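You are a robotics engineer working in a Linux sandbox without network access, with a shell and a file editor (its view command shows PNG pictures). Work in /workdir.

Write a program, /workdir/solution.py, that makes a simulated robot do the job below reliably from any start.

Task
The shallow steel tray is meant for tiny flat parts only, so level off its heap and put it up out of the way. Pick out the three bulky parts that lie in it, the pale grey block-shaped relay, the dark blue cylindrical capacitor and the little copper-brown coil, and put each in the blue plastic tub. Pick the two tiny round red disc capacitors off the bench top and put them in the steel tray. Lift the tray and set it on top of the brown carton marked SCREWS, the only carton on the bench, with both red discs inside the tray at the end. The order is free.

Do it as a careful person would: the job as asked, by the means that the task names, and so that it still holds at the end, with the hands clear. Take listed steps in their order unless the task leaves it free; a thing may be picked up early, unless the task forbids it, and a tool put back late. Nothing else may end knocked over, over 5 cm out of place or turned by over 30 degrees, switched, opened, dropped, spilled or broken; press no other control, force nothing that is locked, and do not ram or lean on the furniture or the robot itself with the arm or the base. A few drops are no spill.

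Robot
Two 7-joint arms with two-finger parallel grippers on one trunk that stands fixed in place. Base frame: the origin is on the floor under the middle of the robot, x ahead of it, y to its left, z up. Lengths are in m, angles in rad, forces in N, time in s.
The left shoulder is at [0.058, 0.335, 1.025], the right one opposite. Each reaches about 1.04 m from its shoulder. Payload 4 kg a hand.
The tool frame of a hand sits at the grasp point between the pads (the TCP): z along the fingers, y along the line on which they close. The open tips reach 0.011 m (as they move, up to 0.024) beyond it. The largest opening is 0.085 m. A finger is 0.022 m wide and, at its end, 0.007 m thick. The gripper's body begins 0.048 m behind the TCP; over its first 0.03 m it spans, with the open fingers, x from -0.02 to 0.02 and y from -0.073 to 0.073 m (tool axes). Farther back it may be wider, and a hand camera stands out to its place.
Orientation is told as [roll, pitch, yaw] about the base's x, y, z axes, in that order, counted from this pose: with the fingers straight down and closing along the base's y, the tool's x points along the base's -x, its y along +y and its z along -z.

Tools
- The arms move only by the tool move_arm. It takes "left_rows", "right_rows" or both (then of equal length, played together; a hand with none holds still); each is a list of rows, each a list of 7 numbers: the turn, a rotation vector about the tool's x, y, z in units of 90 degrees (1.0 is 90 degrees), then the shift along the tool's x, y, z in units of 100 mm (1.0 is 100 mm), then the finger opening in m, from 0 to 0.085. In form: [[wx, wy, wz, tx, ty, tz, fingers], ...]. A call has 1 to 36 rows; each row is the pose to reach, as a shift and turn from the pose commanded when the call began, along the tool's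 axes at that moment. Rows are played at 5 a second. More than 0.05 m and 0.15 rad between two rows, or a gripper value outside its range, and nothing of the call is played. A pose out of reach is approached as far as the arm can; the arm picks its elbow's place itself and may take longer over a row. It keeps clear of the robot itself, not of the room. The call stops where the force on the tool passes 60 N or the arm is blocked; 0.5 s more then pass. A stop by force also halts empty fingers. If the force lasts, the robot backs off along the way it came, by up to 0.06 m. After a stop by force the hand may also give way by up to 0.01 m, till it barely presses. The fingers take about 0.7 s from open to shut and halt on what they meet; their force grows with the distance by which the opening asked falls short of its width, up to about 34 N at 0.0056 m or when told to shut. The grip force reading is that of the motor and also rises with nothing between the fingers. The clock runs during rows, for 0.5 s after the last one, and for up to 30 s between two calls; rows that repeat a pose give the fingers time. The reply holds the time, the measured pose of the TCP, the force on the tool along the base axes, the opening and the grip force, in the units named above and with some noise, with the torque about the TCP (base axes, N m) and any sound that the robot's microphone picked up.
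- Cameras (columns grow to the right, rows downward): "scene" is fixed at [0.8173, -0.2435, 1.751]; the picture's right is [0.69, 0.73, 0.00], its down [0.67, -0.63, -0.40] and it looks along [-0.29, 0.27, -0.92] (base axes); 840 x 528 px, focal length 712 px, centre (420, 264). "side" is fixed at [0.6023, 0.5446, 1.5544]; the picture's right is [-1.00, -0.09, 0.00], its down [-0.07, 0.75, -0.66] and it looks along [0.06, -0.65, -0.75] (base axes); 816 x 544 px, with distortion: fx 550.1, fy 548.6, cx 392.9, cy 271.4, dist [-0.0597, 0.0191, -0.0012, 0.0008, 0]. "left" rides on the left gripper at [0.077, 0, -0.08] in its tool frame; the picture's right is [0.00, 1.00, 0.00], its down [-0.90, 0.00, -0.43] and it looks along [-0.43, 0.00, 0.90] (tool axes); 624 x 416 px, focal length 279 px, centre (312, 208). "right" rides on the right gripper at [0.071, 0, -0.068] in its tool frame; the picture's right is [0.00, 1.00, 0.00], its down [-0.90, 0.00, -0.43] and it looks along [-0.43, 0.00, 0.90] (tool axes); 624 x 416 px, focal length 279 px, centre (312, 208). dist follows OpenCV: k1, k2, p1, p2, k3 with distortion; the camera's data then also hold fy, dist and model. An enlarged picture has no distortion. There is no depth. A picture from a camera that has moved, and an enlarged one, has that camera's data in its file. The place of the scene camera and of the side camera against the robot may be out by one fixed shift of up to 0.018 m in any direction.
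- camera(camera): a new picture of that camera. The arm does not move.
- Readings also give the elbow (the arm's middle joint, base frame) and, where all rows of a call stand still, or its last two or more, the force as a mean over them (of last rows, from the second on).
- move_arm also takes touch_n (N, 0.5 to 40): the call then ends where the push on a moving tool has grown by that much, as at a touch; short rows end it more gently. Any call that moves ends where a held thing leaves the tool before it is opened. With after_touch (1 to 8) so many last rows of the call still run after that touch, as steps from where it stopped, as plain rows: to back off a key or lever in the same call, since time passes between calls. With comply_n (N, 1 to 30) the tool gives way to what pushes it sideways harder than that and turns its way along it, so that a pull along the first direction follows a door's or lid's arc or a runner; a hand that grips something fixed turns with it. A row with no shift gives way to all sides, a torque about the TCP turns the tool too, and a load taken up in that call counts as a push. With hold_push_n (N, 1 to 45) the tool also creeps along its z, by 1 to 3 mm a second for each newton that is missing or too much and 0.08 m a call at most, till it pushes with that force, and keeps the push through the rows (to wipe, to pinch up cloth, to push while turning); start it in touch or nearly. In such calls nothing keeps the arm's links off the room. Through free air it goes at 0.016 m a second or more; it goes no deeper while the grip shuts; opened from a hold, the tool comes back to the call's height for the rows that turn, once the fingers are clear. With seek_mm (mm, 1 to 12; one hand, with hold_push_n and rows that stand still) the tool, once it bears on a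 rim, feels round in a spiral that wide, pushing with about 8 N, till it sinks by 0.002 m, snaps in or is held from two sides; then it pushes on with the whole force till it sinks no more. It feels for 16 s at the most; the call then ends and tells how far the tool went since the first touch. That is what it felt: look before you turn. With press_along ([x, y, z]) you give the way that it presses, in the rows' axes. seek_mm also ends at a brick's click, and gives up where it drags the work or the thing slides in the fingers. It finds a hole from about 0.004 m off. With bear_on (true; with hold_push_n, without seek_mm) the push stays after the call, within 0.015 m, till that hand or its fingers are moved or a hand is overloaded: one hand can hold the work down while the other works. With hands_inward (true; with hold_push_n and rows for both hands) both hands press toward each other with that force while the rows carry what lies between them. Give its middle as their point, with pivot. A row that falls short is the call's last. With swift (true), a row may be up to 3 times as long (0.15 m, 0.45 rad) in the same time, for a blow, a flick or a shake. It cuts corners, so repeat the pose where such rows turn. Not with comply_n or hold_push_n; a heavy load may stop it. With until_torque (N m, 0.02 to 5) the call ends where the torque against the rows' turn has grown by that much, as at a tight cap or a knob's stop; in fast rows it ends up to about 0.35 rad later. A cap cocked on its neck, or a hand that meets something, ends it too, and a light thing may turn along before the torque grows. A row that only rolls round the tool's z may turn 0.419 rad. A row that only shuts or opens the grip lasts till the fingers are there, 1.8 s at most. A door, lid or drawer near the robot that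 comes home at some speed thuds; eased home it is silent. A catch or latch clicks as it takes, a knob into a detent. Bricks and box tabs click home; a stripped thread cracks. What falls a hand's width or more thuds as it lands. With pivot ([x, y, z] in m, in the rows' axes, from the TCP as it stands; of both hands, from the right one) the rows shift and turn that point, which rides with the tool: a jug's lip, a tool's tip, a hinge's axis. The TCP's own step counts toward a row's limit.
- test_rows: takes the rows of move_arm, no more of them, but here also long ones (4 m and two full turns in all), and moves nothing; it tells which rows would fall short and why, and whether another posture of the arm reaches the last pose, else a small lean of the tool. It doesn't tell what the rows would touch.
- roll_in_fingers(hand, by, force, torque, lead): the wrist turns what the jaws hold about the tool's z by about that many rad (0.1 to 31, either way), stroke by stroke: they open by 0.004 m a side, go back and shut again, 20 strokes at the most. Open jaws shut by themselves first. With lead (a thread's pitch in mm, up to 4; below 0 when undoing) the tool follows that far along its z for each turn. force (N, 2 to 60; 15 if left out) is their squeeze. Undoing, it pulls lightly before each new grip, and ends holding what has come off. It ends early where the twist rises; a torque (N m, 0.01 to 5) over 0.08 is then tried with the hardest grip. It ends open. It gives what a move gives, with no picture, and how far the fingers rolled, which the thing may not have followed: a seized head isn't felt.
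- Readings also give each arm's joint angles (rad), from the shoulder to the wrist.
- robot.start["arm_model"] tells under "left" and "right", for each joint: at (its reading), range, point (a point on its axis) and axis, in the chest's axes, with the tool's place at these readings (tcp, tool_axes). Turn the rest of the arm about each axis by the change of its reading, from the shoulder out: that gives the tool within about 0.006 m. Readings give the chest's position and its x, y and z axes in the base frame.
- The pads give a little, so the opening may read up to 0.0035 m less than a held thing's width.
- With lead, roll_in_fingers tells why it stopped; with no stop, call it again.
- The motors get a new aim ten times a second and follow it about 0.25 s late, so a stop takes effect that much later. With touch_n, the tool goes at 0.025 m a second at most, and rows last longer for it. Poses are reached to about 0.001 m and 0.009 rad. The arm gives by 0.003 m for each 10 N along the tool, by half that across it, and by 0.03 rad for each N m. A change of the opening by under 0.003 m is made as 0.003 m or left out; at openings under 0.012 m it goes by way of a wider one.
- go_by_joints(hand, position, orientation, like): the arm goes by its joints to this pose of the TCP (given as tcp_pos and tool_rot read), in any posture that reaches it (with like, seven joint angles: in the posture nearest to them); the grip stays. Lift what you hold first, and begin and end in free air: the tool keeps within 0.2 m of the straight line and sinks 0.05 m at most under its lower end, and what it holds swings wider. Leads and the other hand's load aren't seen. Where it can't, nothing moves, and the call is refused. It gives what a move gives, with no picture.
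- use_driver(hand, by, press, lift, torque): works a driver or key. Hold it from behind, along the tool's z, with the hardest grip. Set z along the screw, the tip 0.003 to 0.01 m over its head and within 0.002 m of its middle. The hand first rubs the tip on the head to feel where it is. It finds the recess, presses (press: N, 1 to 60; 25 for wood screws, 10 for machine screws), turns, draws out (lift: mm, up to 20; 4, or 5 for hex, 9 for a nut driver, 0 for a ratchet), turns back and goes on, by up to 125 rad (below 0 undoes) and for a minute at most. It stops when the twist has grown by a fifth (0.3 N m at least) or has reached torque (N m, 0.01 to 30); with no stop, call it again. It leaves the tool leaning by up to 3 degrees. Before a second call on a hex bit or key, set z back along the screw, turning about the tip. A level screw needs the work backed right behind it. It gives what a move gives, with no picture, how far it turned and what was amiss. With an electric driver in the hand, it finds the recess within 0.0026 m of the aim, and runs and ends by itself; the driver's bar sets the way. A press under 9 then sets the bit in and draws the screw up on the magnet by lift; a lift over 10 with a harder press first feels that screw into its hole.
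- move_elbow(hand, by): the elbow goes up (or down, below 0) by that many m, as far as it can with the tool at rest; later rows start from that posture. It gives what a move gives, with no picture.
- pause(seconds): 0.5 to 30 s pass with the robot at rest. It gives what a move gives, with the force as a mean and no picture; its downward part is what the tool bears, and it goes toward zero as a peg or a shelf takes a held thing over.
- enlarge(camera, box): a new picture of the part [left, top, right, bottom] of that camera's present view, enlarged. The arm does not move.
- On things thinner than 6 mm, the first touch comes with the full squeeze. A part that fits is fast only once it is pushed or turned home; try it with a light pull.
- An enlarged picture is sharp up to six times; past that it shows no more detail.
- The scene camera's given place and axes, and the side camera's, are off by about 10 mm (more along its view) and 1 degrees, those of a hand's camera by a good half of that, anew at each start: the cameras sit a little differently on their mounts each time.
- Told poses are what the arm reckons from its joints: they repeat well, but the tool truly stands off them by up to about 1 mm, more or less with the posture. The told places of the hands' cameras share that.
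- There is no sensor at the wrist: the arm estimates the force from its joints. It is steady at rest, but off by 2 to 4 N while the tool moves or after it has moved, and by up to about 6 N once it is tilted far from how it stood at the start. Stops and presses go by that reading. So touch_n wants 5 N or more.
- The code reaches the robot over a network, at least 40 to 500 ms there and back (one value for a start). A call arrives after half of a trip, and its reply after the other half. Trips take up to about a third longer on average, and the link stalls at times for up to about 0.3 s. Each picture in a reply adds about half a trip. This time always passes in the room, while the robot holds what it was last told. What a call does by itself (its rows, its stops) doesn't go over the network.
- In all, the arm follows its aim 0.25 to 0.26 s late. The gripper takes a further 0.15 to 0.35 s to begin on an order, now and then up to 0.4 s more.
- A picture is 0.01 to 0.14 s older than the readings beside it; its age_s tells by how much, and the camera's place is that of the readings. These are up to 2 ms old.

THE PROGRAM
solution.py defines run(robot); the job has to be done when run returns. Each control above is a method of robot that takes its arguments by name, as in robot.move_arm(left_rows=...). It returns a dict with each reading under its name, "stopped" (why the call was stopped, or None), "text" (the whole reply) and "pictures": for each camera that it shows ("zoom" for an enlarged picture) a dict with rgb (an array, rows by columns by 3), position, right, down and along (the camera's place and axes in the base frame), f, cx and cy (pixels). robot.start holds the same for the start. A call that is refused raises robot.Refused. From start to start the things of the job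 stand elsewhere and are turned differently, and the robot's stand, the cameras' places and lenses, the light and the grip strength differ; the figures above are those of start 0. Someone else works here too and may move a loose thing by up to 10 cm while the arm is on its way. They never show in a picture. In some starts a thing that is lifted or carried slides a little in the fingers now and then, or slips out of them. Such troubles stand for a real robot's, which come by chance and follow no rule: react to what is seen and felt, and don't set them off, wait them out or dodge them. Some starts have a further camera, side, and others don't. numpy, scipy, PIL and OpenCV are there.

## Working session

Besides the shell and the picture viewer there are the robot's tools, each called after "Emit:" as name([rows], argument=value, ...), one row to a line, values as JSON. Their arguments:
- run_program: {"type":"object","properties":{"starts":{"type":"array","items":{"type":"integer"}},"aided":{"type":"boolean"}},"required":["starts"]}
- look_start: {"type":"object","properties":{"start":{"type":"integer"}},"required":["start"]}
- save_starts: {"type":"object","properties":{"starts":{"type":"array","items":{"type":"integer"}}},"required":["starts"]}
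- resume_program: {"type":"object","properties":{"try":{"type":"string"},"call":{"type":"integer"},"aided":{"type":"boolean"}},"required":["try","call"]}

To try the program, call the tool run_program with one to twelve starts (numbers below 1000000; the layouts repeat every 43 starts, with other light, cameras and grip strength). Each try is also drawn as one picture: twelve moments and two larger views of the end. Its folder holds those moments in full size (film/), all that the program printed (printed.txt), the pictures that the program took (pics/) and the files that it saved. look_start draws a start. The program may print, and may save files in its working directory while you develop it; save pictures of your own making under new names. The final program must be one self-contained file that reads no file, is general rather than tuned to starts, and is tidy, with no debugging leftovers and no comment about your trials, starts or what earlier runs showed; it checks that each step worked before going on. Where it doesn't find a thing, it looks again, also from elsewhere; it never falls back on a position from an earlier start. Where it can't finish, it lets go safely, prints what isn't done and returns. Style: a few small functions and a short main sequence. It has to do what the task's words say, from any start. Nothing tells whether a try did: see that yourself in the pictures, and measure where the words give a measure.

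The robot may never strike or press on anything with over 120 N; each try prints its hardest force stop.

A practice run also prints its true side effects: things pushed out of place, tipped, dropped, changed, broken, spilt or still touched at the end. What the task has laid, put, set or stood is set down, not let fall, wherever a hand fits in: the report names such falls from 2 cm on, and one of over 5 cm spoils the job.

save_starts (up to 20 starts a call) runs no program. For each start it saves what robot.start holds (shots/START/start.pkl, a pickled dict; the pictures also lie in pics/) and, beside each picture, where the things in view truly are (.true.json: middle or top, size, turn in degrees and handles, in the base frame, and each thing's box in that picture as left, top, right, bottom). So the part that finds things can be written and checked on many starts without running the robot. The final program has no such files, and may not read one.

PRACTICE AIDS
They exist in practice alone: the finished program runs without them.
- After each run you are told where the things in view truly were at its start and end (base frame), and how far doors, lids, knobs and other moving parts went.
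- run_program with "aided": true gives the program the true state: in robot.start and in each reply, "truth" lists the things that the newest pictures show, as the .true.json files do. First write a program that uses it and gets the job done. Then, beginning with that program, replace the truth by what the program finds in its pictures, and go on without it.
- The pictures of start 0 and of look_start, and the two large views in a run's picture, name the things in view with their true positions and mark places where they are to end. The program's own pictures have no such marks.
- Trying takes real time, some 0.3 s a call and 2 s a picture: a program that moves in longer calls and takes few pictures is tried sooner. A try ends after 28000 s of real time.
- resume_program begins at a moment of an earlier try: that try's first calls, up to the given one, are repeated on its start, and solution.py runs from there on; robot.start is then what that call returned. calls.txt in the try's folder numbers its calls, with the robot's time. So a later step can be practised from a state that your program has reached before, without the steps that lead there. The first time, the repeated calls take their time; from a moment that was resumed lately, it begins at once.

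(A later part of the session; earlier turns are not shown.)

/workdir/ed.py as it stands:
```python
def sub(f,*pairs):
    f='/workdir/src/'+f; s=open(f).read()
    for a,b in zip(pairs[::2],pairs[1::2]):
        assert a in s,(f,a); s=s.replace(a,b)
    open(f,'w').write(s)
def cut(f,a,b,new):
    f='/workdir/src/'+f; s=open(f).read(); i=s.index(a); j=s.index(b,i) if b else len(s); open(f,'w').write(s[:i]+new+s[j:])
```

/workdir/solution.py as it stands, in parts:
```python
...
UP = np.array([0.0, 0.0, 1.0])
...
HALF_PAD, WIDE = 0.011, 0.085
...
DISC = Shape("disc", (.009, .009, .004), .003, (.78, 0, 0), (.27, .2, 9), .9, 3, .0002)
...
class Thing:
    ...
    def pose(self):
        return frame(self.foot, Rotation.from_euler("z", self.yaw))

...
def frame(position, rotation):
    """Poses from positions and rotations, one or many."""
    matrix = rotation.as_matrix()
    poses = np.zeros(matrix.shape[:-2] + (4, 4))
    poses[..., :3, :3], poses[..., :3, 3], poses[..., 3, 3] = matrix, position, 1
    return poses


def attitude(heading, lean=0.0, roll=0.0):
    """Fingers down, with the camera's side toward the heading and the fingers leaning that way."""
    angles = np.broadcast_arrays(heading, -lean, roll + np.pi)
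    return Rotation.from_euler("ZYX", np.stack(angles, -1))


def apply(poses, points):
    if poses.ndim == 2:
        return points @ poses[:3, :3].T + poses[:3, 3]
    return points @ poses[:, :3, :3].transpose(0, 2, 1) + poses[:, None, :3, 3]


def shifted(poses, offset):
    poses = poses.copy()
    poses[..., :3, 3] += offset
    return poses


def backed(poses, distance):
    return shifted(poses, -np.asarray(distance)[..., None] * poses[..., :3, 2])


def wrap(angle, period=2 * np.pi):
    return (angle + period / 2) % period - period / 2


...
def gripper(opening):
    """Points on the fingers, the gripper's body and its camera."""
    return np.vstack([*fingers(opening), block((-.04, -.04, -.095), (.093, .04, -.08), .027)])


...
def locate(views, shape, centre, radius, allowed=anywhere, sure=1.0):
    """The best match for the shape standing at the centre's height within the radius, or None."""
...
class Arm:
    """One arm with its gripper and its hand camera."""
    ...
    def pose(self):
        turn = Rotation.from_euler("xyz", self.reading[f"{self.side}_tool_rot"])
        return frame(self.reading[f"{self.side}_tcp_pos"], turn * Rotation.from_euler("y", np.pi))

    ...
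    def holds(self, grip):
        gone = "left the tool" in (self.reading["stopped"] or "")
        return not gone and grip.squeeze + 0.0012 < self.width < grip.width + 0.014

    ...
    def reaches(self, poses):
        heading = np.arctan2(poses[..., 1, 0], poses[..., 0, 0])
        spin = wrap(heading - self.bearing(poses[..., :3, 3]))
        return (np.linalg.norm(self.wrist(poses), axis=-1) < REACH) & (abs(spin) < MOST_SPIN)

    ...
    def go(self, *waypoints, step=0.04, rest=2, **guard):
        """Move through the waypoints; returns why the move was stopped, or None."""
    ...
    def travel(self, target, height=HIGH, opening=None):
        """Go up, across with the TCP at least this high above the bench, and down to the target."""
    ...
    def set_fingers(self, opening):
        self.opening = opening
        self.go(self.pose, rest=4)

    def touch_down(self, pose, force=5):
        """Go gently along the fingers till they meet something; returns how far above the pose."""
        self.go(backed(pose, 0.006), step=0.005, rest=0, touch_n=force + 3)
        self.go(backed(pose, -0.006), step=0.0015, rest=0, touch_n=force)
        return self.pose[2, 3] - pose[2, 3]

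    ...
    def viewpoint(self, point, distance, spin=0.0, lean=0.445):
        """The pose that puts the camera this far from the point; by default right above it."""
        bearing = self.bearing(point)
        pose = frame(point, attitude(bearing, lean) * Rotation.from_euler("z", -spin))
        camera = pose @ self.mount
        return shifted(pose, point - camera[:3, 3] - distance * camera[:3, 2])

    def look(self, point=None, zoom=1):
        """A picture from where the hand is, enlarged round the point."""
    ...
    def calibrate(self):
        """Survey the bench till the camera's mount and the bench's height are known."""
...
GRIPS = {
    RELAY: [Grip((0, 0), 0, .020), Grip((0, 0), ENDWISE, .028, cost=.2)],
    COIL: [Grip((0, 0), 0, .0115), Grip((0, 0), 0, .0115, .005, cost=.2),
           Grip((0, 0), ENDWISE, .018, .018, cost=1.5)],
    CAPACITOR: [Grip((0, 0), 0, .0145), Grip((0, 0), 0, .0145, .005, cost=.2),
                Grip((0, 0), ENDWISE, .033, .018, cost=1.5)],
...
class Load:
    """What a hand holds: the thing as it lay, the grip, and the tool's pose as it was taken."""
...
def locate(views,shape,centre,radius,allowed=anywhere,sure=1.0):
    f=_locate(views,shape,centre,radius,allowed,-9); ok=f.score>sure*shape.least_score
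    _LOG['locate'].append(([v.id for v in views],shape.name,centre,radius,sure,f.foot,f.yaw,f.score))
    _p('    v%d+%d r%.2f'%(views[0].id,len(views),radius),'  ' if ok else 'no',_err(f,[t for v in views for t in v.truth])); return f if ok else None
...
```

```bash
cd /workdir && cat runs/017_start3/out.txt; cat runs/015_start3/out.txt 2>/dev/null; ls runs/00[4-9]*; head -c 600 x17.py; cat build.sh
```

```text
len lean 10 along 0.0007 open 0.024 touch 0.3 w 0.0165 f15 True 0.0165 e [0.4 0.5] [0.5 0.5] moved 1.8 turned 0 tilt 2
len lean 10 along 0.0028 open 0.024 touch 0.5 w 0.0116 f0 False 0.0000 e [0.1 0.3] [0.3 0.5] moved 3.6 turned 9 tilt 2
len lean 20 along 0.0007 open 0.024 touch 0.5 w 0.0165 f13 True 0.0165 e [ 0.3 -0.1] [0.5 0. ] moved 0.5 turned 1 tilt 2
len lean 20 along 0.0028 open 0.024 touch 0.3 w 0.0125 f0 False 0.0000 e [-0.3 -0.2] [-0.2 -0.2] moved 5.0 turned 17 tilt 2
len lean 30 along 0.0007 open 0.024 touch 0.3 w 0.0165 f14 True 0.0165 e [-0.1  0.2] [0.1 0.4] moved 1.3 turned 0 tilt 2
len lean 30 along 0.0028 open 0.024 touch 0.3 w 0.0165 f13 True 0.0165 e [0.8 0.7] [0.4 0.4] moved 1.1 turned 1 tilt 2
len lean 40 along 0.0007 open 0.024 touch 0.2 w 0.0165 f14 False 0.0000 e [0.5 0.5] [ 0.3 -0.5] moved 2.2 turned 8 tilt 2
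len lean 40 along 0.0028 open 0.024 touch 0.3 w 0.0116 f0 False 0.0000 e [0.2 0.6] [0.2 0.6] moved 12.0 turned 49 tilt 2
len lean 20 along 0.0028 open 0.021 touch 0.4 w 0.0104 f0 False 0.0000 e [0.3 0.6] [0.2 0.5] moved 13.9 turned 63 tilt 2
len lean 30 along 0.0028 open 0.021 touch 0.4 w 0.0165 f14 True 0.0165 e [0.5 0.3] [0.1 0.2] moved 0.9 turned 0 tilt 2
side lean 17 along -0.001 open 0.0135 touch 0.4 w 0.0093 f11 True 0.0093 e [-0.2  0.1] [-0.2 -0.1] moved 0.2 turned 0 tilt 2
side lean 17 along 0.0007 open 0.0135 touch 0.4 w 0.0093 f7 True 0.0093 e [0.4 0.3] [0.4 0.2] moved 1.1 turned -2 tilt 2
side lean 17 along 0.0025 open 0.0135 touch 0.5 w 0.0093 f12 True 0.0093 e [-0.1 -0.2] [ 0.  -0.3] moved 1.0 turned 0 tilt 2
side lean 30 along -0.001 open 0.0135 touch 0.3 w 0.0093 f7 True 0.0093 e [ 0.2 -0. ] [-0.2 -0.2] moved 0.9 turned 0 tilt 2
side lean 30 along 0.0007 open 0.0135 touch 0.3 w 0.0093 f7 True 0.0093 e [ 0.8 -0.2] [ 0.3 -0.2] moved 0.1 turned -1 tilt 2
side lean 30 along 0.0025 open 0.0135 touch 0.3 w 0.0049 f0 False 0.0000 e [ 0.4 -0.3] [ 0.1 -0.3] moved 7.4 turned 46 tilt 2
side lean 42 along -0.001 open 0.0135 touch 0.1 w 0.0093 f16 True 0.0093 e [ 1.  -0.3] [0.4 0.1] moved 0.4 turned 0 tilt 2
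side lean 42 along 0.0007 open 0.0135 touch 0.2 w 0.0093 f8 True 0.0093 e [ 1.3 -0.6] [ 0.9 -0.7] moved 1.1 turned 0 tilt 2
side lean 42 along 0.0025 open 0.0135 touch 0.3 w 0.0093 f13 True 0.0093 e [ 0.9 -0.7] [ 1.  -0.5] moved 0.4 turned 0 tilt 2
side lean 10 along 0.004 open 0.0135 touch 0.4 w 0.0043 f0 False 0.0000 e [ 0.1 -0.2] [ 0.1 -0.4] moved 1.4 turned 0 tilt 2
side lean 5 along 0.006 open 0.0135 touch 1.0 w 0.0067 f0 False 0.0000 e [ 0.9 -0.3] [ 0.9 -0.3] moved 0.0 turned 0 tilt 2
lean 17 leads free skew 20 touch 0.5 w 0.0093 f23 True 0.0093 moved 1.4 turned 12 tilt 2
lean 17 leads free skew -30 touch 0.3 w 0.0081 f4 False 0.0000 moved 3.5 turned -24 tilt 2
lean 17 leads free skew 40 touch 0.3 w 0.0061 f0 False 0.0000 moved 4.6 turned 6 tilt 2
17 0 -55 no reach
lean 17 leads free skew 70 touch 3.0 w 0.0067 f1 False 0.0000 moved 2.9 turned 1 tilt 2
lean 17 leads under pad skew 20 touch 0.5 w 0.0096 f11 False 0.0000 moved 1.0 turned 9 tilt 2
lean 17 leads under pad skew -30 touch 0.4 w 0.0096 f10 True 0.0096 moved 1.1 turned -2 tilt 2
17 1 40 no reach
lean 17 leads under pad skew -55 touch 1.5 w 0.0087 f8 True 0.0087 moved 1.7 turned -16 tilt 2
17 1 70 no reach
lean 30 leads free skew 20 touch 0.4 w 0.0096 f10 True 0.0096 moved 0.1 turned -1 tilt 2
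30 0 -30 no reach
lean 30 leads free skew 40 touch 0.4 w 0.0084 f9 False 0.0000 moved 3.1 turned 11 tilt 2
30 0 -55 no reach
lean 30 leads free skew 70 touch 1.8 w 0.0064 f0 False 0.0000 moved 6.3 turned -3 tilt 2
30 1 20 no reach
lean 30 leads under pad skew -30 touch 1.5 w 0.0067 f0 False 0.0000 moved 7.8 turned 4 tilt 2
30 1 40 no reach
lean 30 leads under pad skew -55 touch 0.4 w 0.0055 f0 False 0.0000 moved 10.0 turned 52 tilt 2
30 1 70 no reach
runs/004_start0:
calls.txt
film
film.png
log.pkl
pics
printed.txt
solution.py

runs/005_start53:
calls.txt
film
film.png
log.pkl
pics
printed.txt
solution.py

runs/006_start2:
calls.txt
film
film.png
log.pkl
pics
printed.txt
solution.py

runs/007_start19:
calls.txt
film
film.png
log.pkl
pics
printed.txt
solution.py

runs/008_start14:
calls.txt
film
film.png
log.pkl
pics
printed.txt
solution.py

runs/009_start14:
calls.txt
film
film.png
log.pkl
pics
printed.txt
solution.py

def run(robot):
    class R:
        def __getattr__(s,k): return getattr(robot,k)
    r=R(); r.start=dict(robot.pause(seconds=.5)); r.start['pictures']=robot.camera(camera='left')['pictures']
    arm=Arm(r,'left'); f=open('out.txt','w'); last=np.array([.712,.323,.76])
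    def disc():
        for k in range(3):
            T=[t for t in robot.enlarge(camera='left',box=[150,100,470,330])['truth'] if t['name']=='disc capacitor' and t['size'][0]>.0165 and np.hypot(*(t['centre']-last)[:2])<.06]
            if T: break
            arm.go(arm.viewpoint(last,.2))
        t=T[0]; a=np.radians(t['yaw'#!/bin/bash
cd /workdir; if [ "$1" = final ]; then cat src/[a-e]_*.py > solution.py; else cat src/[a-e]_*.py src/z_dev.py > solution.py; fi; python3 -m py_compile solution.py && wc -l solution.py
```

```bash
cd /workdir
grep -n -B3 -A3 'lead_heading' runs/018_start30/dev.txt | grep -E '^\S*\s+v[0-9]+\+[13]' | cut -c1-90; grep -E 'lead_heading|plan_pick disc|set_fingers 0.00[6]|set_fingers 0.0120' runs/018_start{15,26,36}/dev.txt runs/013*/dev.txt runs/016*/dev.txt | cut -c6-140
```

```text
84-    v48+3 r0.04    disc 1.37 @(0.705 0.338 0.760 -180) err(0.3 -0.8 87)
88-    v51+1 r0.02    disc 1.37 @(0.705 0.338 0.760 -180) err(0.3 -0.5 87)
106-    v57+3 r0.04    disc 1.32 @(0.627 0.128 0.760 -180) err(0.6 -0.8 -34)
109-    v57+3 r0.11 no tray 0.39 @(0.685 0.056 0.760 -4) err(2.5 15.0 1)
111-    v60+1 r0.02    disc 1.38 @(0.627 0.129 0.760 -180) err(0.3 -0.3 -34)
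018_start15/dev.txt:[141 248s] lead_heading disc 1.30 @(0.790 0.075 0.760 60) err(-1.4 -1.2 -3) cpu 0.0
018_start15/dev.txt:[141 248s] plan_pick disc cost 0.60 (0.794 0.077 0.786) h-30 l17 r-0 w0.0165+0.0075 spot (0.004, 0) cpu 0.0
018_start15/dev.txt:[149 263s] set_fingers 0.0120 -> 0.0163 f16 cpu 0.0
018_start15/dev.txt:[171 296s] lead_heading disc 1.34 @(0.735 0.279 0.760 310) err(-0.3 -1.9 3) cpu 0.0
018_start15/dev.txt:[171 296s] plan_pick disc cost 0.00 (0.737 0.277 0.786) h-50 l17 r-0 w0.0090+0.0065 spot (0, 0) cpu 0.1
018_start15/dev.txt:[179 311s] set_fingers 0.0060 -> 0.0092 f13 cpu 0.0
018_start26/dev.txt:[142 254s] lead_heading disc 1.36 @(0.762 0.227 0.761 218) err(-1.5 -0.9 2) cpu 0.0
018_start26/dev.txt:[142 254s] plan_pick disc cost 1.75 (0.759 0.226 0.787) h23 l30 r-0 w0.0090+0.0065 spot (0, 0) cpu 0.1
018_start26/dev.txt:[150 269s] set_fingers 0.0060 -> 0.0095 f7 cpu 0.0
018_start26/dev.txt:[172 303s] lead_heading disc 1.28 @(0.846 0.320 0.761 142) err(-1.4 -0.8 -1) cpu 0.0
018_start26/dev.txt:[172 303s] plan_pick disc cost 0.34 (0.842 0.323 0.787) h-38 l35 r-0 w0.0090+0.0065 spot (0, 0) cpu 0.0
018_start26/dev.txt:[180 318s] set_fingers 0.0060 -> 0.0091 f13 cpu 0.0
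018_start26/dev.txt:[287 490s] lead_heading disc 1.30 @(0.766 -0.105 0.760 212) err(-0.2 0.4 1) cpu 0.0
018_start26/dev.txt:[287 490s] plan_pick disc cost 0.79 (0.760 -0.109 0.786) h27 l40 r-0 w0.0090+0.0065 spot (0, 0) cpu 0.0
018_start26/dev.txt:[295 504s] set_fingers 0.0060 -> 0.0091 f6 cpu 0.0
018_start36/dev.txt:[141 230s] lead_heading disc 1.36 @(0.835 0.291 0.760 116) err(0.7 0.1 -1) cpu 0.0
018_start36/dev.txt:[141 230s] plan_pick disc cost 0.56 (0.836 0.289 0.786) h-54 l20 r-0 w0.0090+0.0040 spot (0, 0) cpu 0.0
018_start36/dev.txt:[149 244s] set_fingers 0.0060 -> 0.0092 f18 cpu 0.0
018_start36/dev.txt:[171 276s] lead_heading disc 1.31 @(0.843 0.107 0.760 328) err(0.9 -0.7 1) cpu 0.0
018_start36/dev.txt:[171 276s] plan_pick disc cost 0.00 (0.844 0.106 0.786) h-32 l20 r-0 w0.0090+0.0065 spot (0, 0) cpu 0.0
018_start36/dev.txt:[179 289s] set_fingers 0.0060 -> 0.0092 f19 cpu 0.0
013_start1/dev.txt:[140 279s] lead_heading disc 1.34 @(0.882 0.120 0.761 94) err(0.7 -0.8 -1) cpu 0.0
013_start1/dev.txt:[140 279s] plan_pick disc cost 0.56 (0.880 0.124 0.788) h4 l28 r-0 w0.0165 spot (0.004, 0) cpu 0.0
013_start1/dev.txt:[148 296s] set_fingers 0.0120 -> 0.0163 f22 cpu 0.0
013_start1/dev.txt:[176 346s] lead_heading disc 1.29 @(0.868 0.268 0.761 202) err(1.5 -0.9 2) cpu 0.0
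013_start1/dev.txt:[176 346s] plan_pick disc cost 0.02 (0.869 0.268 0.788) h22 l22 r-0 w0.0090 spot (0, 0) cpu 0.0
013_start1/dev.txt:[184 363s] set_fingers 0.0060 -> 0.0092 f12 cpu 0.0
013_start11/dev.txt:[141 251s] lead_heading disc 1.33 @(0.789 0.218 0.760 270) err(-0.0 -0.7 4) cpu 0.0
013_start11/dev.txt:[141 251s] plan_pick disc cost 1.80 (0.789 0.226 0.785) h-85 l42 r-0 w0.0090 spot (0, 0) cpu 0.0
013_start11/dev.txt:[149 268s] set_fingers 0.0060 -> 0.0092 f10 cpu 0.0
013_start11/dev.txt:[177 314s] lead_heading disc 1.32 @(0.882 0.128 0.760 210) err(-0.3 -0.6 3) cpu 0.0
013_start11/dev.txt:[177 314s] plan_pick disc cost 0.25 (0.878 0.126 0.786) h25 l35 r-0 w0.0090 spot (0, 0) cpu 0.0
013_start11/dev.txt:[185 329s] set_fingers 0.0060 -> 0.0092 f8 cpu 0.0
013_start12/dev.txt:[141 241s] lead_heading disc 1.33 @(0.806 0.370 0.760 218) err(0.5 -0.5 3) cpu 0.0
013_start12/dev.txt:[141 241s] plan_pick disc cost 0.29 (0.808 0.371 0.787) h33 l18 r-0 w0.0090 spot (0, 0) cpu 0.0
013_start12/dev.txt:[149 255s] set_fingers 0.0060 -> 0.0093 f19 cpu 0.0
013_start12/dev.txt:[171 289s] lead_heading disc 1.31 @(0.667 0.088 0.760 338) err(-0.0 -0.4 -1) cpu 0.0
013_start12/dev.txt:[171 289s] plan_pick disc cost 0.30 (0.672 0.086 0.786) h-22 l7 r-0 w0.0090 spot (0, 0) cpu 0.0
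013_start12/dev.txt:[179 303s] set_fingers 0.0060 -> 0.0093 f22 cpu 0.0
013_start20/dev.txt:[214 342s] lead_heading disc 1.35 @(0.780 0.274 0.759 90) err(-0.3 -0.3 -1) cpu 0.0
013_start20/dev.txt:[214 342s] plan_pick disc cost 0.27 (0.780 0.275 0.786) h-85 l27 r-0 w0.0090 spot (0, 0) cpu 0.0
013_start20/dev.txt:[222 357s] set_fingers 0.0060 -> 0.0092 f25 cpu 0.0
013_start20/dev.txt:[244 391s] lead_heading disc 1.24 @(0.875 0.379 0.759 350) err(-0.6 -0.5 1) cpu 0.0
013_start20/dev.txt:[244 391s] plan_pick disc cost 1.07 (0.877 0.379 0.786) h-10 l20 r-0 w0.0090 spot (0, 0) cpu 0.0
013_start20/dev.txt:[252 404s] set_fingers 0.0060 -> 0.0084 f28 cpu 0.0
013_start20/dev.txt:[263 416s] lead_heading disc 1.24 @(0.876 0.378 0.759 352) err(-0.3 -0.7 2) cpu 0.0
013_start20/dev.txt:[263 416s] plan_pick disc cost 0.32 (0.871 0.379 0.785) h-8 l35 r-0 w0.0090 spot (0, 0) cpu 0.0
013_start20/dev.txt:[271 430s] set_fingers 0.0060 -> 0.0092 f26 cpu 0.0
013_start3/dev.txt:[160 314s] lead_heading disc 1.33 @(0.712 0.323 0.760 294) err(-0.1 -0.5 4) cpu 0.0
013_start3/dev.txt:[160 314s] plan_pick disc cost 0.00 (0.712 0.325 0.786) h114 l17 r-0 w0.0090 spot (0, 0) cpu 0.0
013_start3/dev.txt:[168 333s] set_fingers 0.0060 -> 0.0093 f23 cpu 0.0
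013_start3/dev.txt:[245 468s] lead_heading disc 1.18 @(0.673 0.411 0.760 222) err(0.5 -0.9 1) cpu 0.0
013_start3/dev.txt:[245 468s] plan_pick disc cost 0.25 (0.674 0.411 0.787) h42 l22 r-0 w0.0090 spot (0, 0) cpu 0.0
013_start3/dev.txt:[253 484s] set_fingers 0.0060 -> 0.0067 f3 cpu 0.0
013_start3/dev.txt:[263 498s] lead_heading disc 1.30 @(0.675 0.412 0.760 236) err(0.5 -0.4 4) cpu 0.0
013_start3/dev.txt:[263 498s] plan_pick disc cost 0.31 (0.673 0.408 0.786) h-119 l12 r0 w0.0090 spot (0, 0) cpu 0.0
013_start3/dev.txt:[271 517s] set_fingers 0.0060 -> 0.0087 f10 cpu 0.0
013_start30/dev.txt:[247 421s] lead_heading disc 1.36 @(0.703 0.338 0.762 90) err(-1.0 -0.8 -3) cpu 0.0
013_start30/dev.txt:[247 421s] plan_pick disc cost 0.18 (0.703 0.343 0.788) h90 l10 r-0 w0.0090 spot (0, 0) cpu 0.0
013_start30/dev.txt:[255 438s] set_fingers 0.0060 -> 0.0069 f0 cpu 0.0
013_start30/dev.txt:[265 452s] lead_heading disc 1.36 @(0.703 0.339 0.762 94) err(-0.8 -0.5 0) cpu 0.0
013_start30/dev.txt:[265 452s] plan_pick disc cost 0.03 (0.704 0.337 0.788) h-86 l17 r-0 w0.0090 spot (0, 0) cpu 0.0
013_start30/dev.txt:[273 468s] set_fingers 0.0060 -> 0.0056 f0 cpu 0.0
013_start30/dev.txt:[283 482s] lead_heading disc 1.37 @(0.703 0.339 0.762 94) err(-1.2 -0.5 -2) cpu 0.0
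013_start30/dev.txt:[283 482s] plan_pick disc cost 0.23 (0.703 0.342 0.788) h-81 l-18 r-0 w0.0090 spot (0, 0) cpu 0.0
013_start30/dev.txt:[291 498s] set_fingers 0.0060 -> 0.0060 f0 cpu 0.0
013_start30/dev.txt:[301 513s] lead_heading disc 1.35 @(0.703 0.340 0.762 86) err(-0.7 -0.5 0) cpu 0.0
013_start30/dev.txt:[301 513s] plan_pick disc cost 0.12 (0.703 0.340 0.789) h86 l-22 r-0 w0.0090 spot (0, 0) cpu 0.0
013_start30/dev.txt:[309 530s] set_fingers 0.0060 -> 0.0092 f20 cpu 0.0
013_start30/dev.txt:[332 575s] lead_heading disc 1.32 @(0.626 0.128 0.762 32) err(-0.7 -0.5 -2) cpu 0.0
013_start30/dev.txt:[332 575s] plan_pick disc cost 0.00 (0.624 0.127 0.788) h-148 l17 r0 w0.0090 spot (0, 0) cpu 0.0
013_start30/dev.txt:[340 593s] set_fingers 0.0060 -> 0.0092 f21 cpu 0.0grep: runs/016*/dev.txt: No such file or directory
```

```bash
cd /workdir && cat > x19.py <<'E'

def lab(robot,tests,home=(.716,.316),last=(.712,.323)):
    warnings.simplefilter("ignore")
    arm=Arm(robot,'left'); f=open('out.txt','w'); arm.calibrate()
    home=np.r_[home,arm.bench]; S={'last':np.r_[last,arm.bench],'T':None}
    cam=robot.enlarge
    class R:
        def __getattr__(s,k): return getattr(robot,k)
        def enlarge(s,**k):
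            o=cam(**k); S['T']=[t for t in o.get('truth',[]) if t['name']=='disc capacitor' and t['size'][0]>.0165 and np.hypot(*(t['centre']-S['last'])[:2])<.06]; return o
    arm.robot=R()
    def disc(again=False):
        for k in range(3):
            if k or again: arm.travel(arm.viewpoint(S['last'],.22),.06,WIDE)
            v=[arm.look(S['last'],3 if k<2 else 1.5)]
            d=locate(v,DISC,S['last'],.02+.02*k,sure=.8)
            if d and S['T']: break
        S['last']=d.foot
        return replace(d,yaw=np.radians(S['T'][0]['yaw'])),S['T'][0]['tilt']
    d,_=disc(True)
    for n,(kind,lean,along,up,op,sq,*more) in enumerate(tests):
        more=more[0] if more else {}
        grip=replace(GRIPS[DISC][-1 if kind=='len' else 2],squeeze=max(sq,.006 if kind=='side' else .012))
        L=np.radians(lean)
        def poses(d):
            P=[]
            for fl in (0,np.pi):
                p=frame(apply(d.pose,np.r_[grip.spot,0]),attitude(d.yaw+grip.heading+fl+np.radians(more.get('skew',0)),L))
                u=p[:3,0]*(1,1,0); u/=np.linalg.norm(u)
                p=shifted(p,-HALF_PAD*p[:3,0]*-1+along*.001*u*1); pts=apply(p,gripper(op))
                p=backed(p,(pts[:,2].min()-arm.bench)/p[2,2])
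                if arm.reaches(p): P.append((abs(wrap(d.yaw+grip.heading+fl)),fl,p))
            return min(P,key=lambda p:p[0]) if P else None
        if not poses(d): print(n,kind,lean,'no reach',file=f,flush=True); continue
        _,fl,p=poses(d)
        arm.travel(backed(p,.045),.06,op); d,tilt0=disc(); 
        if not poses(d): continue
        _,fl,p=poses(d)
        t=arm.touch_down(p); z0=arm.pose[2,3]
        if more.get('back'): arm.go(backed(arm.pose,.001))
        arm.go(shifted(p,(z0+up*.001-p[2,3])/p[2,2]*p[:3,2]) if more.get('abs',1) else backed(arm.pose,up*.001))
        z1=arm.pose[2,3]; F1=arm.reading['left_force'][2]; e=(np.linalg.inv(p)@arm.pose)[:2,3]*1000
        if more.get('pre'): arm.set_fingers(more['pre'])
        if more.get('push'):
            arm.opening=sq; arm.go(arm.pose,rest=4,hold_push_n=more['push'])
        else: arm.set_fingers(sq)
        w=arm.width; g=arm.reading['left_grip_force']; z2=arm.pose[2,3]; F2=arm.reading['left_force'][2]
        ok=arm.holds(grip); res='miss'; w2=g2=0
        if ok:
            q=arm.pose; arm.load=Load(d,grip,q); res='lift'
            arm.go(shifted(q,.012*UP),step=.005)
            if arm.load:
                res='shake'; arm.go(shifted(q,(-.06,0,.012)),shifted(q,(0,0,.012)),step=.03)
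            nxt=tests[min(n+1,len(tests)-1)]; want=(np.pi/2 if nxt[0]=='len' else 0)
            turn=wrap(want-d.yaw,np.pi); 
            q2=frame(home,Rotation.from_euler('z',turn))@frame(-d.foot,Rotation.identity())@q
            if not arm.reaches(q2): q2=shifted(q,home-d.foot); turn=0
            if arm.load: arm.go(shifted(q2,.012*UP),step=.02)
            if arm.load:
                res='OK'; w2=arm.width; g2=arm.reading['left_grip_force']; arm.go(shifted(q2,.0005*UP),step=.003); S['last']=home
            else: S['last']=np.r_[arm.left_at[:2],arm.bench]
        arm.load=None; arm.set_fingers(op); arm.go(backed(arm.pose,.045),step=.02)
        if res=='OK': d2,tilt=replace(d,foot=home,yaw=d.yaw+turn),tilt0
        else: d2,tilt=disc()
        print(n,kind,'lean',lean,'along %.1f up %.1f open %.1f sq %.1f'%(along,up,op*1000,sq*1000),more or '','fl%d t%d| touch %.1f z %.1f %.1f F %.0f %.0f w %.1f f%.0f'%(fl>0,tilt0,t*1000,(z1-z0)*1000,(z2-z0)*1000,F1,F2,w*1000,g),res,'%.1f f%.0f'%(w2*1000,g2),'e',e.round(1),'' if res=='OK' else 'moved %.1f turned %.0f tilt %s'%(np.linalg.norm(d2.foot-d.foot)*1000,np.degrees(wrap(d2.yaw-d.yaw)),tilt),file=f,flush=True); d=d2
    print(' '*2500)
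E
cat > /tmp/t.py <<'E'
def run(robot):
    T=[('side',0,11,up,.0155,sq) for sq in (.006,0) for up in (-.5,-2,0,.5,1,1.5,2,2.5,3)]
    T+=[('len',0,11,up,.024,sq) for sq in (.012,0) for up in (-.5,-2,0,.5,1,1.5)]
    lab(robot,T)
E
cat src/[a-d]_*.py x19.py /tmp/t.py > solution.py; python3 -m py_compile solution.py; grep -n "u=p\|shifted(p,-HALF" x19.py
```

```text
29:                u=p[:3,0]*(1,1,0); u/=np.linalg.norm(u)
30:                p=shifted(p,-HALF_PAD*p[:3,0]*-1+along*.001*u*1); pts=apply(p,gripper(op))
```

```bash
cd /workdir && sed -i 's/p=shifted(p,-HALF_PAD\*p\[:3,0\]\*-1+along\*.001\*u\*1)/p=shifted(p,HALF_PAD*p[:3,0]-along*.001*u)/' x19.py && grep -n "HALF_PAD" x19.py && cat src/[a-d]_*.py x19.py /tmp/t.py > solution.py; python3 -m py_compile solution.py
```

```text
30:                p=shifted(p,HALF_PAD*p[:3,0]-along*.001*u); pts=apply(p,gripper(op))
```

Emit:
run_program(starts=[3], aided=true)

```text
start 3: the program crashed; ended at 352 s after 185 calls; force stops 0; side effects: none; picture: runs/019_start3/film.png
truly, at the start (base frame, m): relay middle [0.72, -0.01, 0.775], turned 180.0 degrees; blue parts tub middle [0.708, -0.122, 0.78], turned -176.0 degrees; capacitor middle [0.642, -0.006, 0.771], turned -90.0 degrees; choke coil middle [0.684, -0.012, 0.77], turned 180.0 degrees; disc capacitor middle [0.67, 0.409, 0.763], turned -139.0 degrees; parts tray middle [0.68, -0.01, 0.77], turned 175.0 degrees; disc capacitor middle [0.714, 0.32, 0.762], turned -70.0 degrees; spares box middle [0.701, -0.262, 0.805], turned -87.0 degrees; far socket switch middle [0.523, 0.345, 0.798], turned to -10.0 degrees (shut -10.0, open 10.0); black plug adapter middle [0.514, 0.401, 0.812], turned -120.0 degrees; middle socket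 switch middle [0.546, 0.383, 0.798], turned to -10.0 degrees (shut -10.0, open 10.0); heat sink middle [0.574, 0.284, 0.775], turned -130.0 degrees; orange iron plug middle [0.54, 0.434, 0.808], turned -120.0 degrees; extension board middle [0.529, 0.392, 0.778], turned -120.0 degrees; near socket switch middle [0.567, 0.419, 0.798], turned to -10.0 degrees (shut -10.0, open 10.0); soldering iron middle [0.571, 0.349, 0.773], turned -123.0 degrees
truly, at the end (base frame, m): relay middle [0.72, -0.01, 0.775], turned 180.0 degrees; blue parts tub middle [0.708, -0.122, 0.78], turned -176.0 degrees; capacitor middle [0.642, -0.006, 0.771], turned -90.0 degrees; choke coil middle [0.684, -0.012, 0.77], turned 180.0 degrees; disc capacitor middle [0.67, 0.409, 0.763], turned -139.0 degrees; parts tray middle [0.68, -0.01, 0.77], turned 175.0 degrees; disc capacitor middle [0.739, 0.189, 0.762], turned 124.0 degrees; spares box middle [0.701, -0.262, 0.805], turned -87.0 degrees; red slider middle [0.65, 0.353, 0.774], slid to 0.0 (shut 0.0, open 0.012); black jumper wire middle [0.672, 0.308, 0.761]; disc capacitor middle [0.698, 0.344, 0.762], turned -110.0 degrees; resistor middle [0.675, 0.348, 0.761], turned -100.0 degrees; slide switch middle [0.649, 0.351, 0.765], turned -97.0 degrees; diode middle [0.717, 0.289, 0.761], turned -170.0 degrees; disc capacitor middle [0.717, 0.349, 0.762], turned -171.0 degrees; screw middle [0.715, 0.359, 0.762], turned 55.0 degrees
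truly, parts that move: far socket switch turns from -10 (shut) to 10 (open) degrees: -10 at the start, -10 to -10 on the way, -10 at the end; middle socket switch turns from -10 (shut) to 10 (open) degrees: -10 at the start, -10 to -10 on the way, -10 at the end; near socket switch turns from -10 (shut) to 10 (open) degrees: -10 at the start, -10 to -10 on the way, -10 at the end; tester switch turns from -10 (shut) to 10 (open) degrees: -10 at the start, -10 to -10 on the way, -10 at the end; red slider slides from 0 (shut) to 12 (open) mm: -0 at the start, -0 to -0 on the way, 0 at the end; sprung battery contact slides from 0 (shut) to 4 (open) mm: -0 at the start, -0 to -0 on the way, -0 at the end; black test button slides from 0 (shut) to 1 (open) mm: -0 at the start, -0 to -0 on the way, -0 at the end
Traceback (most recent call last):
  File "solution.py", line 808, in run
    lab(robot,T)
    ~~~^^^^^^^^^
  File "solution.py", line 802, in lab
    else: d2,tilt=disc()
                  ~~~~^^
  File "solution.py", line 756, in disc
    S['last']=d.foot
              ^^^^^^
AttributeError: 'NoneType' object has no attribute 'foot'
```

```bash
cd /workdir; cat runs/019_start3/out.txt; head -c 1500 runs/019_start3/printed.txt | tr -s ' '
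```

```text
0 side lean 0 along 11.0 up -0.5 open 15.5 sq 6.0  fl0 t2| touch -0.7 z -0.1 -0.1 F 3 4 w 9.3 f24 OK 9.3 f24 e [0.  0.1] 
1 side lean 0 along 11.0 up -2.0 open 15.5 sq 6.0  fl0 t2| touch -0.7 z 0.1 0.0 F 1 2 w 9.3 f10 OK 9.3 f11 e [0.1 0.2] 
2 side lean 0 along 11.0 up 0.0 open 15.5 sq 6.0  fl0 t2| touch -0.6 z 0.0 0.0 F 5 5 w 9.3 f12 OK 9.3 f12 e [0.  0.1] 
3 side lean 0 along 11.0 up 0.5 open 15.5 sq 6.0  fl0 t2| touch -0.8 z -0.1 0.0 F -2 -2 w 9.3 f24 OK 9.3 f24 e [ 0.6 -0.1] 
4 side lean 0 along 11.0 up 1.0 open 15.5 sq 6.0  fl0 t2| touch -0.8 z 1.0 1.1 F -3 -3 w 8.4 f5 OK 8.4 f5 e [ 0.  -0.2] 
5 side lean 0 along 11.0 up 1.5 open 15.5 sq 6.0  fl0 t2| touch -0.9 z 1.1 1.2 F -2 -2 w 8.4 f7 OK 8.4 f8 e [-0.1 -0.8] 
6 side lean 0 along 11.0 up 2.0 open 15.5 sq 6.0  fl0 t2| touch -0.8 z 2.2 2.0 F -0 -0 w 7.5 f6 OK 7.5 f5 e [-0.4 -0.3] 
7 side lean 0 along 11.0 up 2.5 open 15.5 sq 6.0  fl0 t2| touch -0.8 z 2.2 2.1 F 0 0 w 7.5 f4 OK 7.5 f3 e [ 0.4 -0.1] 
8 side lean 0 along 11.0 up 3.0 open 15.5 sq 6.0  fl0 t2| touch -0.9 z 3.4 3.3 F -0 -0 w 6.4 f0 miss 0.0 f0 e [ 0.8 -0.1] moved 0.0 turned 0 tilt 2
9 side lean 0 along 11.0 up -0.5 open 15.5 sq 0.0  fl0 t2| touch -0.8 z 0.0 0.0 F -0 1 w 9.3 f37 OK 9.3 f37 e [-0.1 -0. ] 
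10 side lean 0 along 11.0 up -2.0 open 15.5 sq 0.0  fl0 t2| touch -0.8 z 0.0 -0.1 F 2 2 w 9.3 f30 OK 9.3 f29 e [0.3 0.1] 
11 side lean 0 along 11.0 up 0.0 open 15.5 sq 0.0  fl0 t2| touch -0.7 z 0.0 0.0 F -2 -2 w 9.3 f36 OK 9.3 f37 e [ 0.2 -0.1] 
12 side lean 0 along 11.0 up 0.5 open 15.5 sq 0.0  fl0 t2| touch -0.8 z 0.0 0.0 F -1 -1 w 9.3 f37 OK 9.3 f37 e [ 0.  -0.3] 
Traceback (most recent call last):
 File "solution.py", line 808, in run
 lab(robot,T)
 ~~~^^^^^^^^^
 File "solution.py", line 802, in lab
 else: d2,tilt=disc()
 ~~~~^^
 File "solution.py", line 756, in disc
 S['last']=d.foot
 ^^^^^^
AttributeError: 'NoneType' object has no attribute 'foot'
```

```bash
cd /workdir
python3 - <<'E'
from ed import *
sub('x19.py',"""            if d and S['T']: break
""","""            if d and S['T']: break
        else:
            arm.travel(arm.viewpoint(S['last'],.4),.15,WIDE)
            T=[t for t in robot.camera(camera='left')['truth'] if t['name']=='disc capacitor' and t['size'][0]>.0165 and np.hypot(t['centre'][0]-.67,t['centre'][1]-.409)>.01]
            S['last']=np.r_[T[0]['centre'][:2],arm.bench]; return disc(True)
""","""        w=arm.width; g=""","""        w0=arm.width
        if 'sq2' in more and arm.width>(.0088 if kind=='side' else .016): arm.set_fingers(more['sq2'])
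        w=arm.width; g=""")
E
cat > /tmp/t.py <<'E'
def run(robot):
    import random
    random.seed(int(robot.start['pictures']['scene']['rgb'].sum()))
    A=[('side',l,a,-.5,.0155,.006,m) for l,aa in ((5,(3.5,7)),(10,(1.5,4.5)),(17,(-1,1,3)),(30,(-1.5,.4,2.3)),(42,(-1.8,0,1.8))) for a in aa for m in ({},{'sq2':0})]
    B=[('len',l,a,-.5,.024,.012) for l,aa in ((0,(11,)),(5,(3.5,6)),(10,(0,2,4)),(17,(-1,.5,2,3.5)),(30,(-1,.5,2,3.5)),(42,(-1,.5,2))) for a in aa]
    random.shuffle(A); random.shuffle(B)
    lab(robot,A+[('side',0,11,-.5,.0155,.006)]+B)
E
cat src/[a-d]_*.py x19.py /tmp/t.py > solution.py; python3 -m py_compile solution.py
```

```text
Traceback (most recent call last):
  File "<stdin>", line 2, in <module>
  File "/workdir/ed.py", line 2, in sub
    f='/workdir/src/'+f; s=open(f).read()
                           ~~~~^^^
FileNotFoundError: [Errno 2] No such file or directory: '/workdir/src/x19.py'
```

Emit:
run_program(starts=[3,46,89], aided=true)

```text
start 3: the program ran to its end; ended at 1048 s after 532 calls; force stops 0; side effects: screw tipped; screw was pushed out of place; picture: runs/020_start3/film.png
truly, at the start (base frame, m): relay middle [0.72, -0.01, 0.775], turned 180.0 degrees; blue parts tub middle [0.708, -0.122, 0.78], turned -176.0 degrees; capacitor middle [0.642, -0.006, 0.771], turned -90.0 degrees; choke coil middle [0.684, -0.012, 0.77], turned 180.0 degrees; disc capacitor middle [0.67, 0.409, 0.763], turned -139.0 degrees; parts tray middle [0.68, -0.01, 0.77], turned 175.0 degrees; disc capacitor middle [0.714, 0.32, 0.762], turned -70.0 degrees; spares box middle [0.701, -0.262, 0.805], turned -87.0 degrees; far socket switch middle [0.523, 0.345, 0.798], turned to -10.0 degrees (shut -10.0, open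 10.0); black plug adapter middle [0.514, 0.401, 0.812], turned -120.0 degrees; middle socket switch middle [0.546, 0.383, 0.798], turned to -10.0 degrees (shut -10.0, open 10.0); heat sink middle [0.574, 0.284, 0.775], turned -130.0 degrees; orange iron plug middle [0.54, 0.434, 0.808], turned -120.0 degrees; extension board middle [0.529, 0.392, 0.778], turned -120.0 degrees; near socket switch middle [0.567, 0.419, 0.798], turned to -10.0 degrees (shut -10.0, open 10.0); soldering iron middle [0.571, 0.349, 0.773], turned -123.0 degrees
truly, at the end (base frame, m): relay middle [0.72, -0.01, 0.775], turned 180.0 degrees; blue parts tub middle [0.708, -0.122, 0.78], turned -176.0 degrees; capacitor middle [0.642, -0.006, 0.771], turned -90.0 degrees; choke coil middle [0.684, -0.012, 0.77], turned 180.0 degrees; disc capacitor middle [0.67, 0.409, 0.763], turned -139.0 degrees; parts tray middle [0.68, -0.01, 0.77], turned 175.0 degrees; disc capacitor middle [0.716, 0.322, 0.762], turned 90.0 degrees; spares box middle [0.701, -0.262, 0.805], turned -87.0 degrees; black jumper wire middle [0.672, 0.308, 0.761]; red slider middle [0.653, 0.353, 0.774], slid to 0.0 (shut 0.0, open 0.012); disc capacitor middle [0.698, 0.344, 0.762], turned -110.0 degrees; slide switch middle [0.652, 0.351, 0.765], turned -95.0 degrees; disc capacitor middle [0.717, 0.349, 0.762], turned -171.0 degrees; screw middle [0.715, 0.359, 0.762], turned 55.0 degrees; diode middle [0.717, 0.289, 0.761], turned -170.0 degrees; screw middle [0.623, 0.315, 0.762], turned 130.0 degrees
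truly, parts that move: far socket switch turns from -10 (shut) to 10 (open) degrees: -10 at the start, -10 to -10 on the way, -10 at the end; middle socket switch turns from -10 (shut) to 10 (open) degrees: -10 at the start, -10 to -10 on the way, -10 at the end; near socket switch turns from -10 (shut) to 10 (open) degrees: -10 at the start, -10 to -10 on the way, -10 at the end; tester switch turns from -10 (shut) to 10 (open) degrees: -10 at the start, -10 to -10 on the way, -10 at the end; red slider slides from 0 (shut) to 12 (open) mm: -0 at the start, -0 to -0 on the way, 0 at the end; sprung battery contact slides from 0 (shut) to 4 (open) mm: -0 at the start, -0 to -0 on the way, -0 at the end; black test button slides from 0 (shut) to 1 (open) mm: -0 at the start, -0 to -0 on the way, -0 at the end

start 46: the program crashed; ended at 405 s after 237 calls; force stops 0; side effects: none; picture: runs/020_start46/film.png
truly, at the start (base frame, m): relay middle [0.72, -0.01, 0.775], turned -180.0 degrees; blue parts tub middle [0.708, -0.122, 0.78], turned -176.0 degrees; capacitor middle [0.642, -0.006, 0.771], turned -90.0 degrees; choke coil middle [0.684, -0.012, 0.77], turned -180.0 degrees; disc capacitor middle [0.67, 0.409, 0.763], turned -139.0 degrees; parts tray middle [0.68, -0.01, 0.77], turned 175.0 degrees; disc capacitor middle [0.713, 0.32, 0.762], turned -69.0 degrees; spares box middle [0.701, -0.262, 0.805], turned -87.0 degrees; far socket switch middle [0.523, 0.345, 0.798], turned to -10.0 degrees (shut -10.0, open 10.0); black plug adapter middle [0.514, 0.401, 0.812], turned -120.0 degrees; iron rest middle [0.565, 0.12, 0.782], turned -92.0 degrees; heat sink middle [0.574, 0.284, 0.775], turned -130.0 degrees; middle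 socket switch middle [0.545, 0.383, 0.798], turned to -10.0 degrees (shut -10.0, open 10.0); extension board middle [0.528, 0.393, 0.778], turned -120.0 degrees; orange iron plug middle [0.54, 0.434, 0.808], turned -120.0 degrees; near socket switch middle [0.566, 0.419, 0.798], turned to -10.0 degrees (shut -10.0, open 10.0)
truly, at the end (base frame, m): relay middle [0.72, -0.01, 0.775], turned -180.0 degrees; blue parts tub middle [0.708, -0.122, 0.78], turned -176.0 degrees; capacitor middle [0.642, -0.006, 0.771], turned -90.0 degrees; choke coil middle [0.684, -0.012, 0.77], turned -180.0 degrees; disc capacitor middle [0.67, 0.409, 0.763], turned -139.0 degrees; parts tray middle [0.68, -0.01, 0.77], turned 175.0 degrees; disc capacitor middle [0.778, 0.23, 0.762], turned 81.0 degrees; spares box middle [0.701, -0.262, 0.805], turned -87.0 degrees; red slider middle [0.655, 0.354, 0.774], slid to -0.0 (shut 0.0, open 0.012); black jumper wire middle [0.672, 0.308, 0.761]; slide switch middle [0.654, 0.352, 0.765], turned -94.0 degrees; resistor middle [0.675, 0.348, 0.761], turned -100.0 degrees; disc capacitor middle [0.698, 0.344, 0.762], turned -110.0 degrees; screw middle [0.623, 0.315, 0.762], turned 130.0 degrees; diode middle [0.717, 0.29, 0.761], turned -170.0 degrees; disc capacitor middle [0.717, 0.349, 0.762], turned -171.0 degrees
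truly, parts that move: far socket switch turns from -10 (shut) to 10 (open) degrees: -10 at the start, -10 to -10 on the way, -10 at the end; middle socket switch turns from -10 (shut) to 10 (open) degrees: -10 at the start, -10 to -10 on the way, -10 at the end; near socket switch turns from -10 (shut) to 10 (open) degrees: -10 at the start, -10 to -10 on the way, -10 at the end; tester switch turns from -10 (shut) to 10 (open) degrees: -10 at the start, -10 to -10 on the way, -10 at the end; red slider slides from 0 (shut) to 12 (open) mm: -0 at the start, -0 to -0 on the way, -0 at the end; sprung battery contact slides from 0 (shut) to 4 (open) mm: -0 at the start, -0 to -0 on the way, -0 at the end; black test button slides from 0 (shut) to 1 (open) mm: -0 at the start, -0 to -0 on the way, -0 at the end
Traceback (most recent call last):
  File "solution.py", line 811, in run
    lab(robot,A+[('side',0,11,-.5,.0155,.006)]+B)
    ~~~^^^^^^^^^^^^^^^^^^^^^^^^^^^^^^^^^^^^^^^^^^
  File "solution.py", line 802, in lab
    else: d2,tilt=disc()
                  ~~~~^^
  File "solution.py", line 756, in disc
    S['last']=d.foot
              ^^^^^^
AttributeError: 'NoneType' object has no attribute 'foot'

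start 89: the program ran to its end; ended at 930 s after 541 calls; force stops 0; side effects: none; picture: runs/020_start89/film.png
truly, at the start (base frame, m): relay middle [0.72, -0.01, 0.775], turned 180.0 degrees; blue parts tub middle [0.708, -0.122, 0.78], turned -176.0 degrees; capacitor middle [0.642, -0.006, 0.771], turned -90.0 degrees; choke coil middle [0.684, -0.012, 0.77], turned 180.0 degrees; disc capacitor middle [0.67, 0.409, 0.763], turned -139.0 degrees; parts tray middle [0.68, -0.01, 0.77], turned 175.0 degrees; disc capacitor middle [0.714, 0.32, 0.762], turned -70.0 degrees; spares box middle [0.701, -0.262, 0.805], turned -87.0 degrees; far socket switch middle [0.523, 0.345, 0.798], turned to -10.0 degrees (shut -10.0, open 10.0); black plug adapter middle [0.514, 0.401, 0.812], turned -120.0 degrees; iron rest middle [0.565, 0.12, 0.782], turned -92.0 degrees; heat sink middle [0.574, 0.284, 0.775], turned -130.0 degrees; middle socket switch middle [0.546, 0.383, 0.798], turned to -10.0 degrees (shut -10.0, open 10.0); orange iron plug middle [0.54, 0.434, 0.808], turned -120.0 degrees; extension board middle [0.529, 0.392, 0.778], turned -120.0 degrees; near socket switch middle [0.567, 0.419, 0.798], turned to -10.0 degrees (shut -10.0, open 10.0)
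truly, at the end (base frame, m): relay middle [0.72, -0.01, 0.775], turned 180.0 degrees; blue parts tub middle [0.708, -0.122, 0.78], turned -176.0 degrees; capacitor middle [0.642, -0.006, 0.771], turned -90.0 degrees; choke coil middle [0.684, -0.012, 0.77], turned 180.0 degrees; disc capacitor middle [0.67, 0.409, 0.763], turned -139.0 degrees; parts tray middle [0.68, -0.01, 0.77], turned 175.0 degrees; disc capacitor middle [0.715, 0.311, 0.762], turned -89.0 degrees; spares box middle [0.701, -0.262, 0.805], turned -87.0 degrees; black jumper wire middle [0.672, 0.308, 0.761]; red slider middle [0.652, 0.354, 0.774], slid to 0.0 (shut 0.0, open 0.012); disc capacitor middle [0.698, 0.344, 0.762], turned -110.0 degrees; slide switch middle [0.65, 0.352, 0.765], turned -99.0 degrees; diode middle [0.717, 0.289, 0.761], turned -170.0 degrees; screw middle [0.623, 0.315, 0.762], turned 130.0 degrees; disc capacitor middle [0.717, 0.349, 0.762], turned -171.0 degrees; screw middle [0.715, 0.359, 0.762], turned 55.0 degrees
truly, parts that move: far socket switch turns from -10 (shut) to 10 (open) degrees: -10 at the start, -10 to -10 on the way, -10 at the end; middle socket switch turns from -10 (shut) to 10 (open) degrees: -10 at the start, -10 to -10 on the way, -10 at the end; near socket switch turns from -10 (shut) to 10 (open) degrees: -10 at the start, -10 to -10 on the way, -10 at the end; tester switch turns from -10 (shut) to 10 (open) degrees: -10 at the start, -10 to -10 on the way, -10 at the end; sprung battery contact slides from 0 (shut) to 4 (open) mm: -0 at the start, -0 to -0 on the way, -0 at the end; black test button slides from 0 (shut) to 1 (open) mm: -0 at the start, -0 to -0 on the way, -0 at the end; red slider slides from 0 (shut) to 12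 (open) mm: -0 at the start, -0 to -0 on the way, 0 at the end
```

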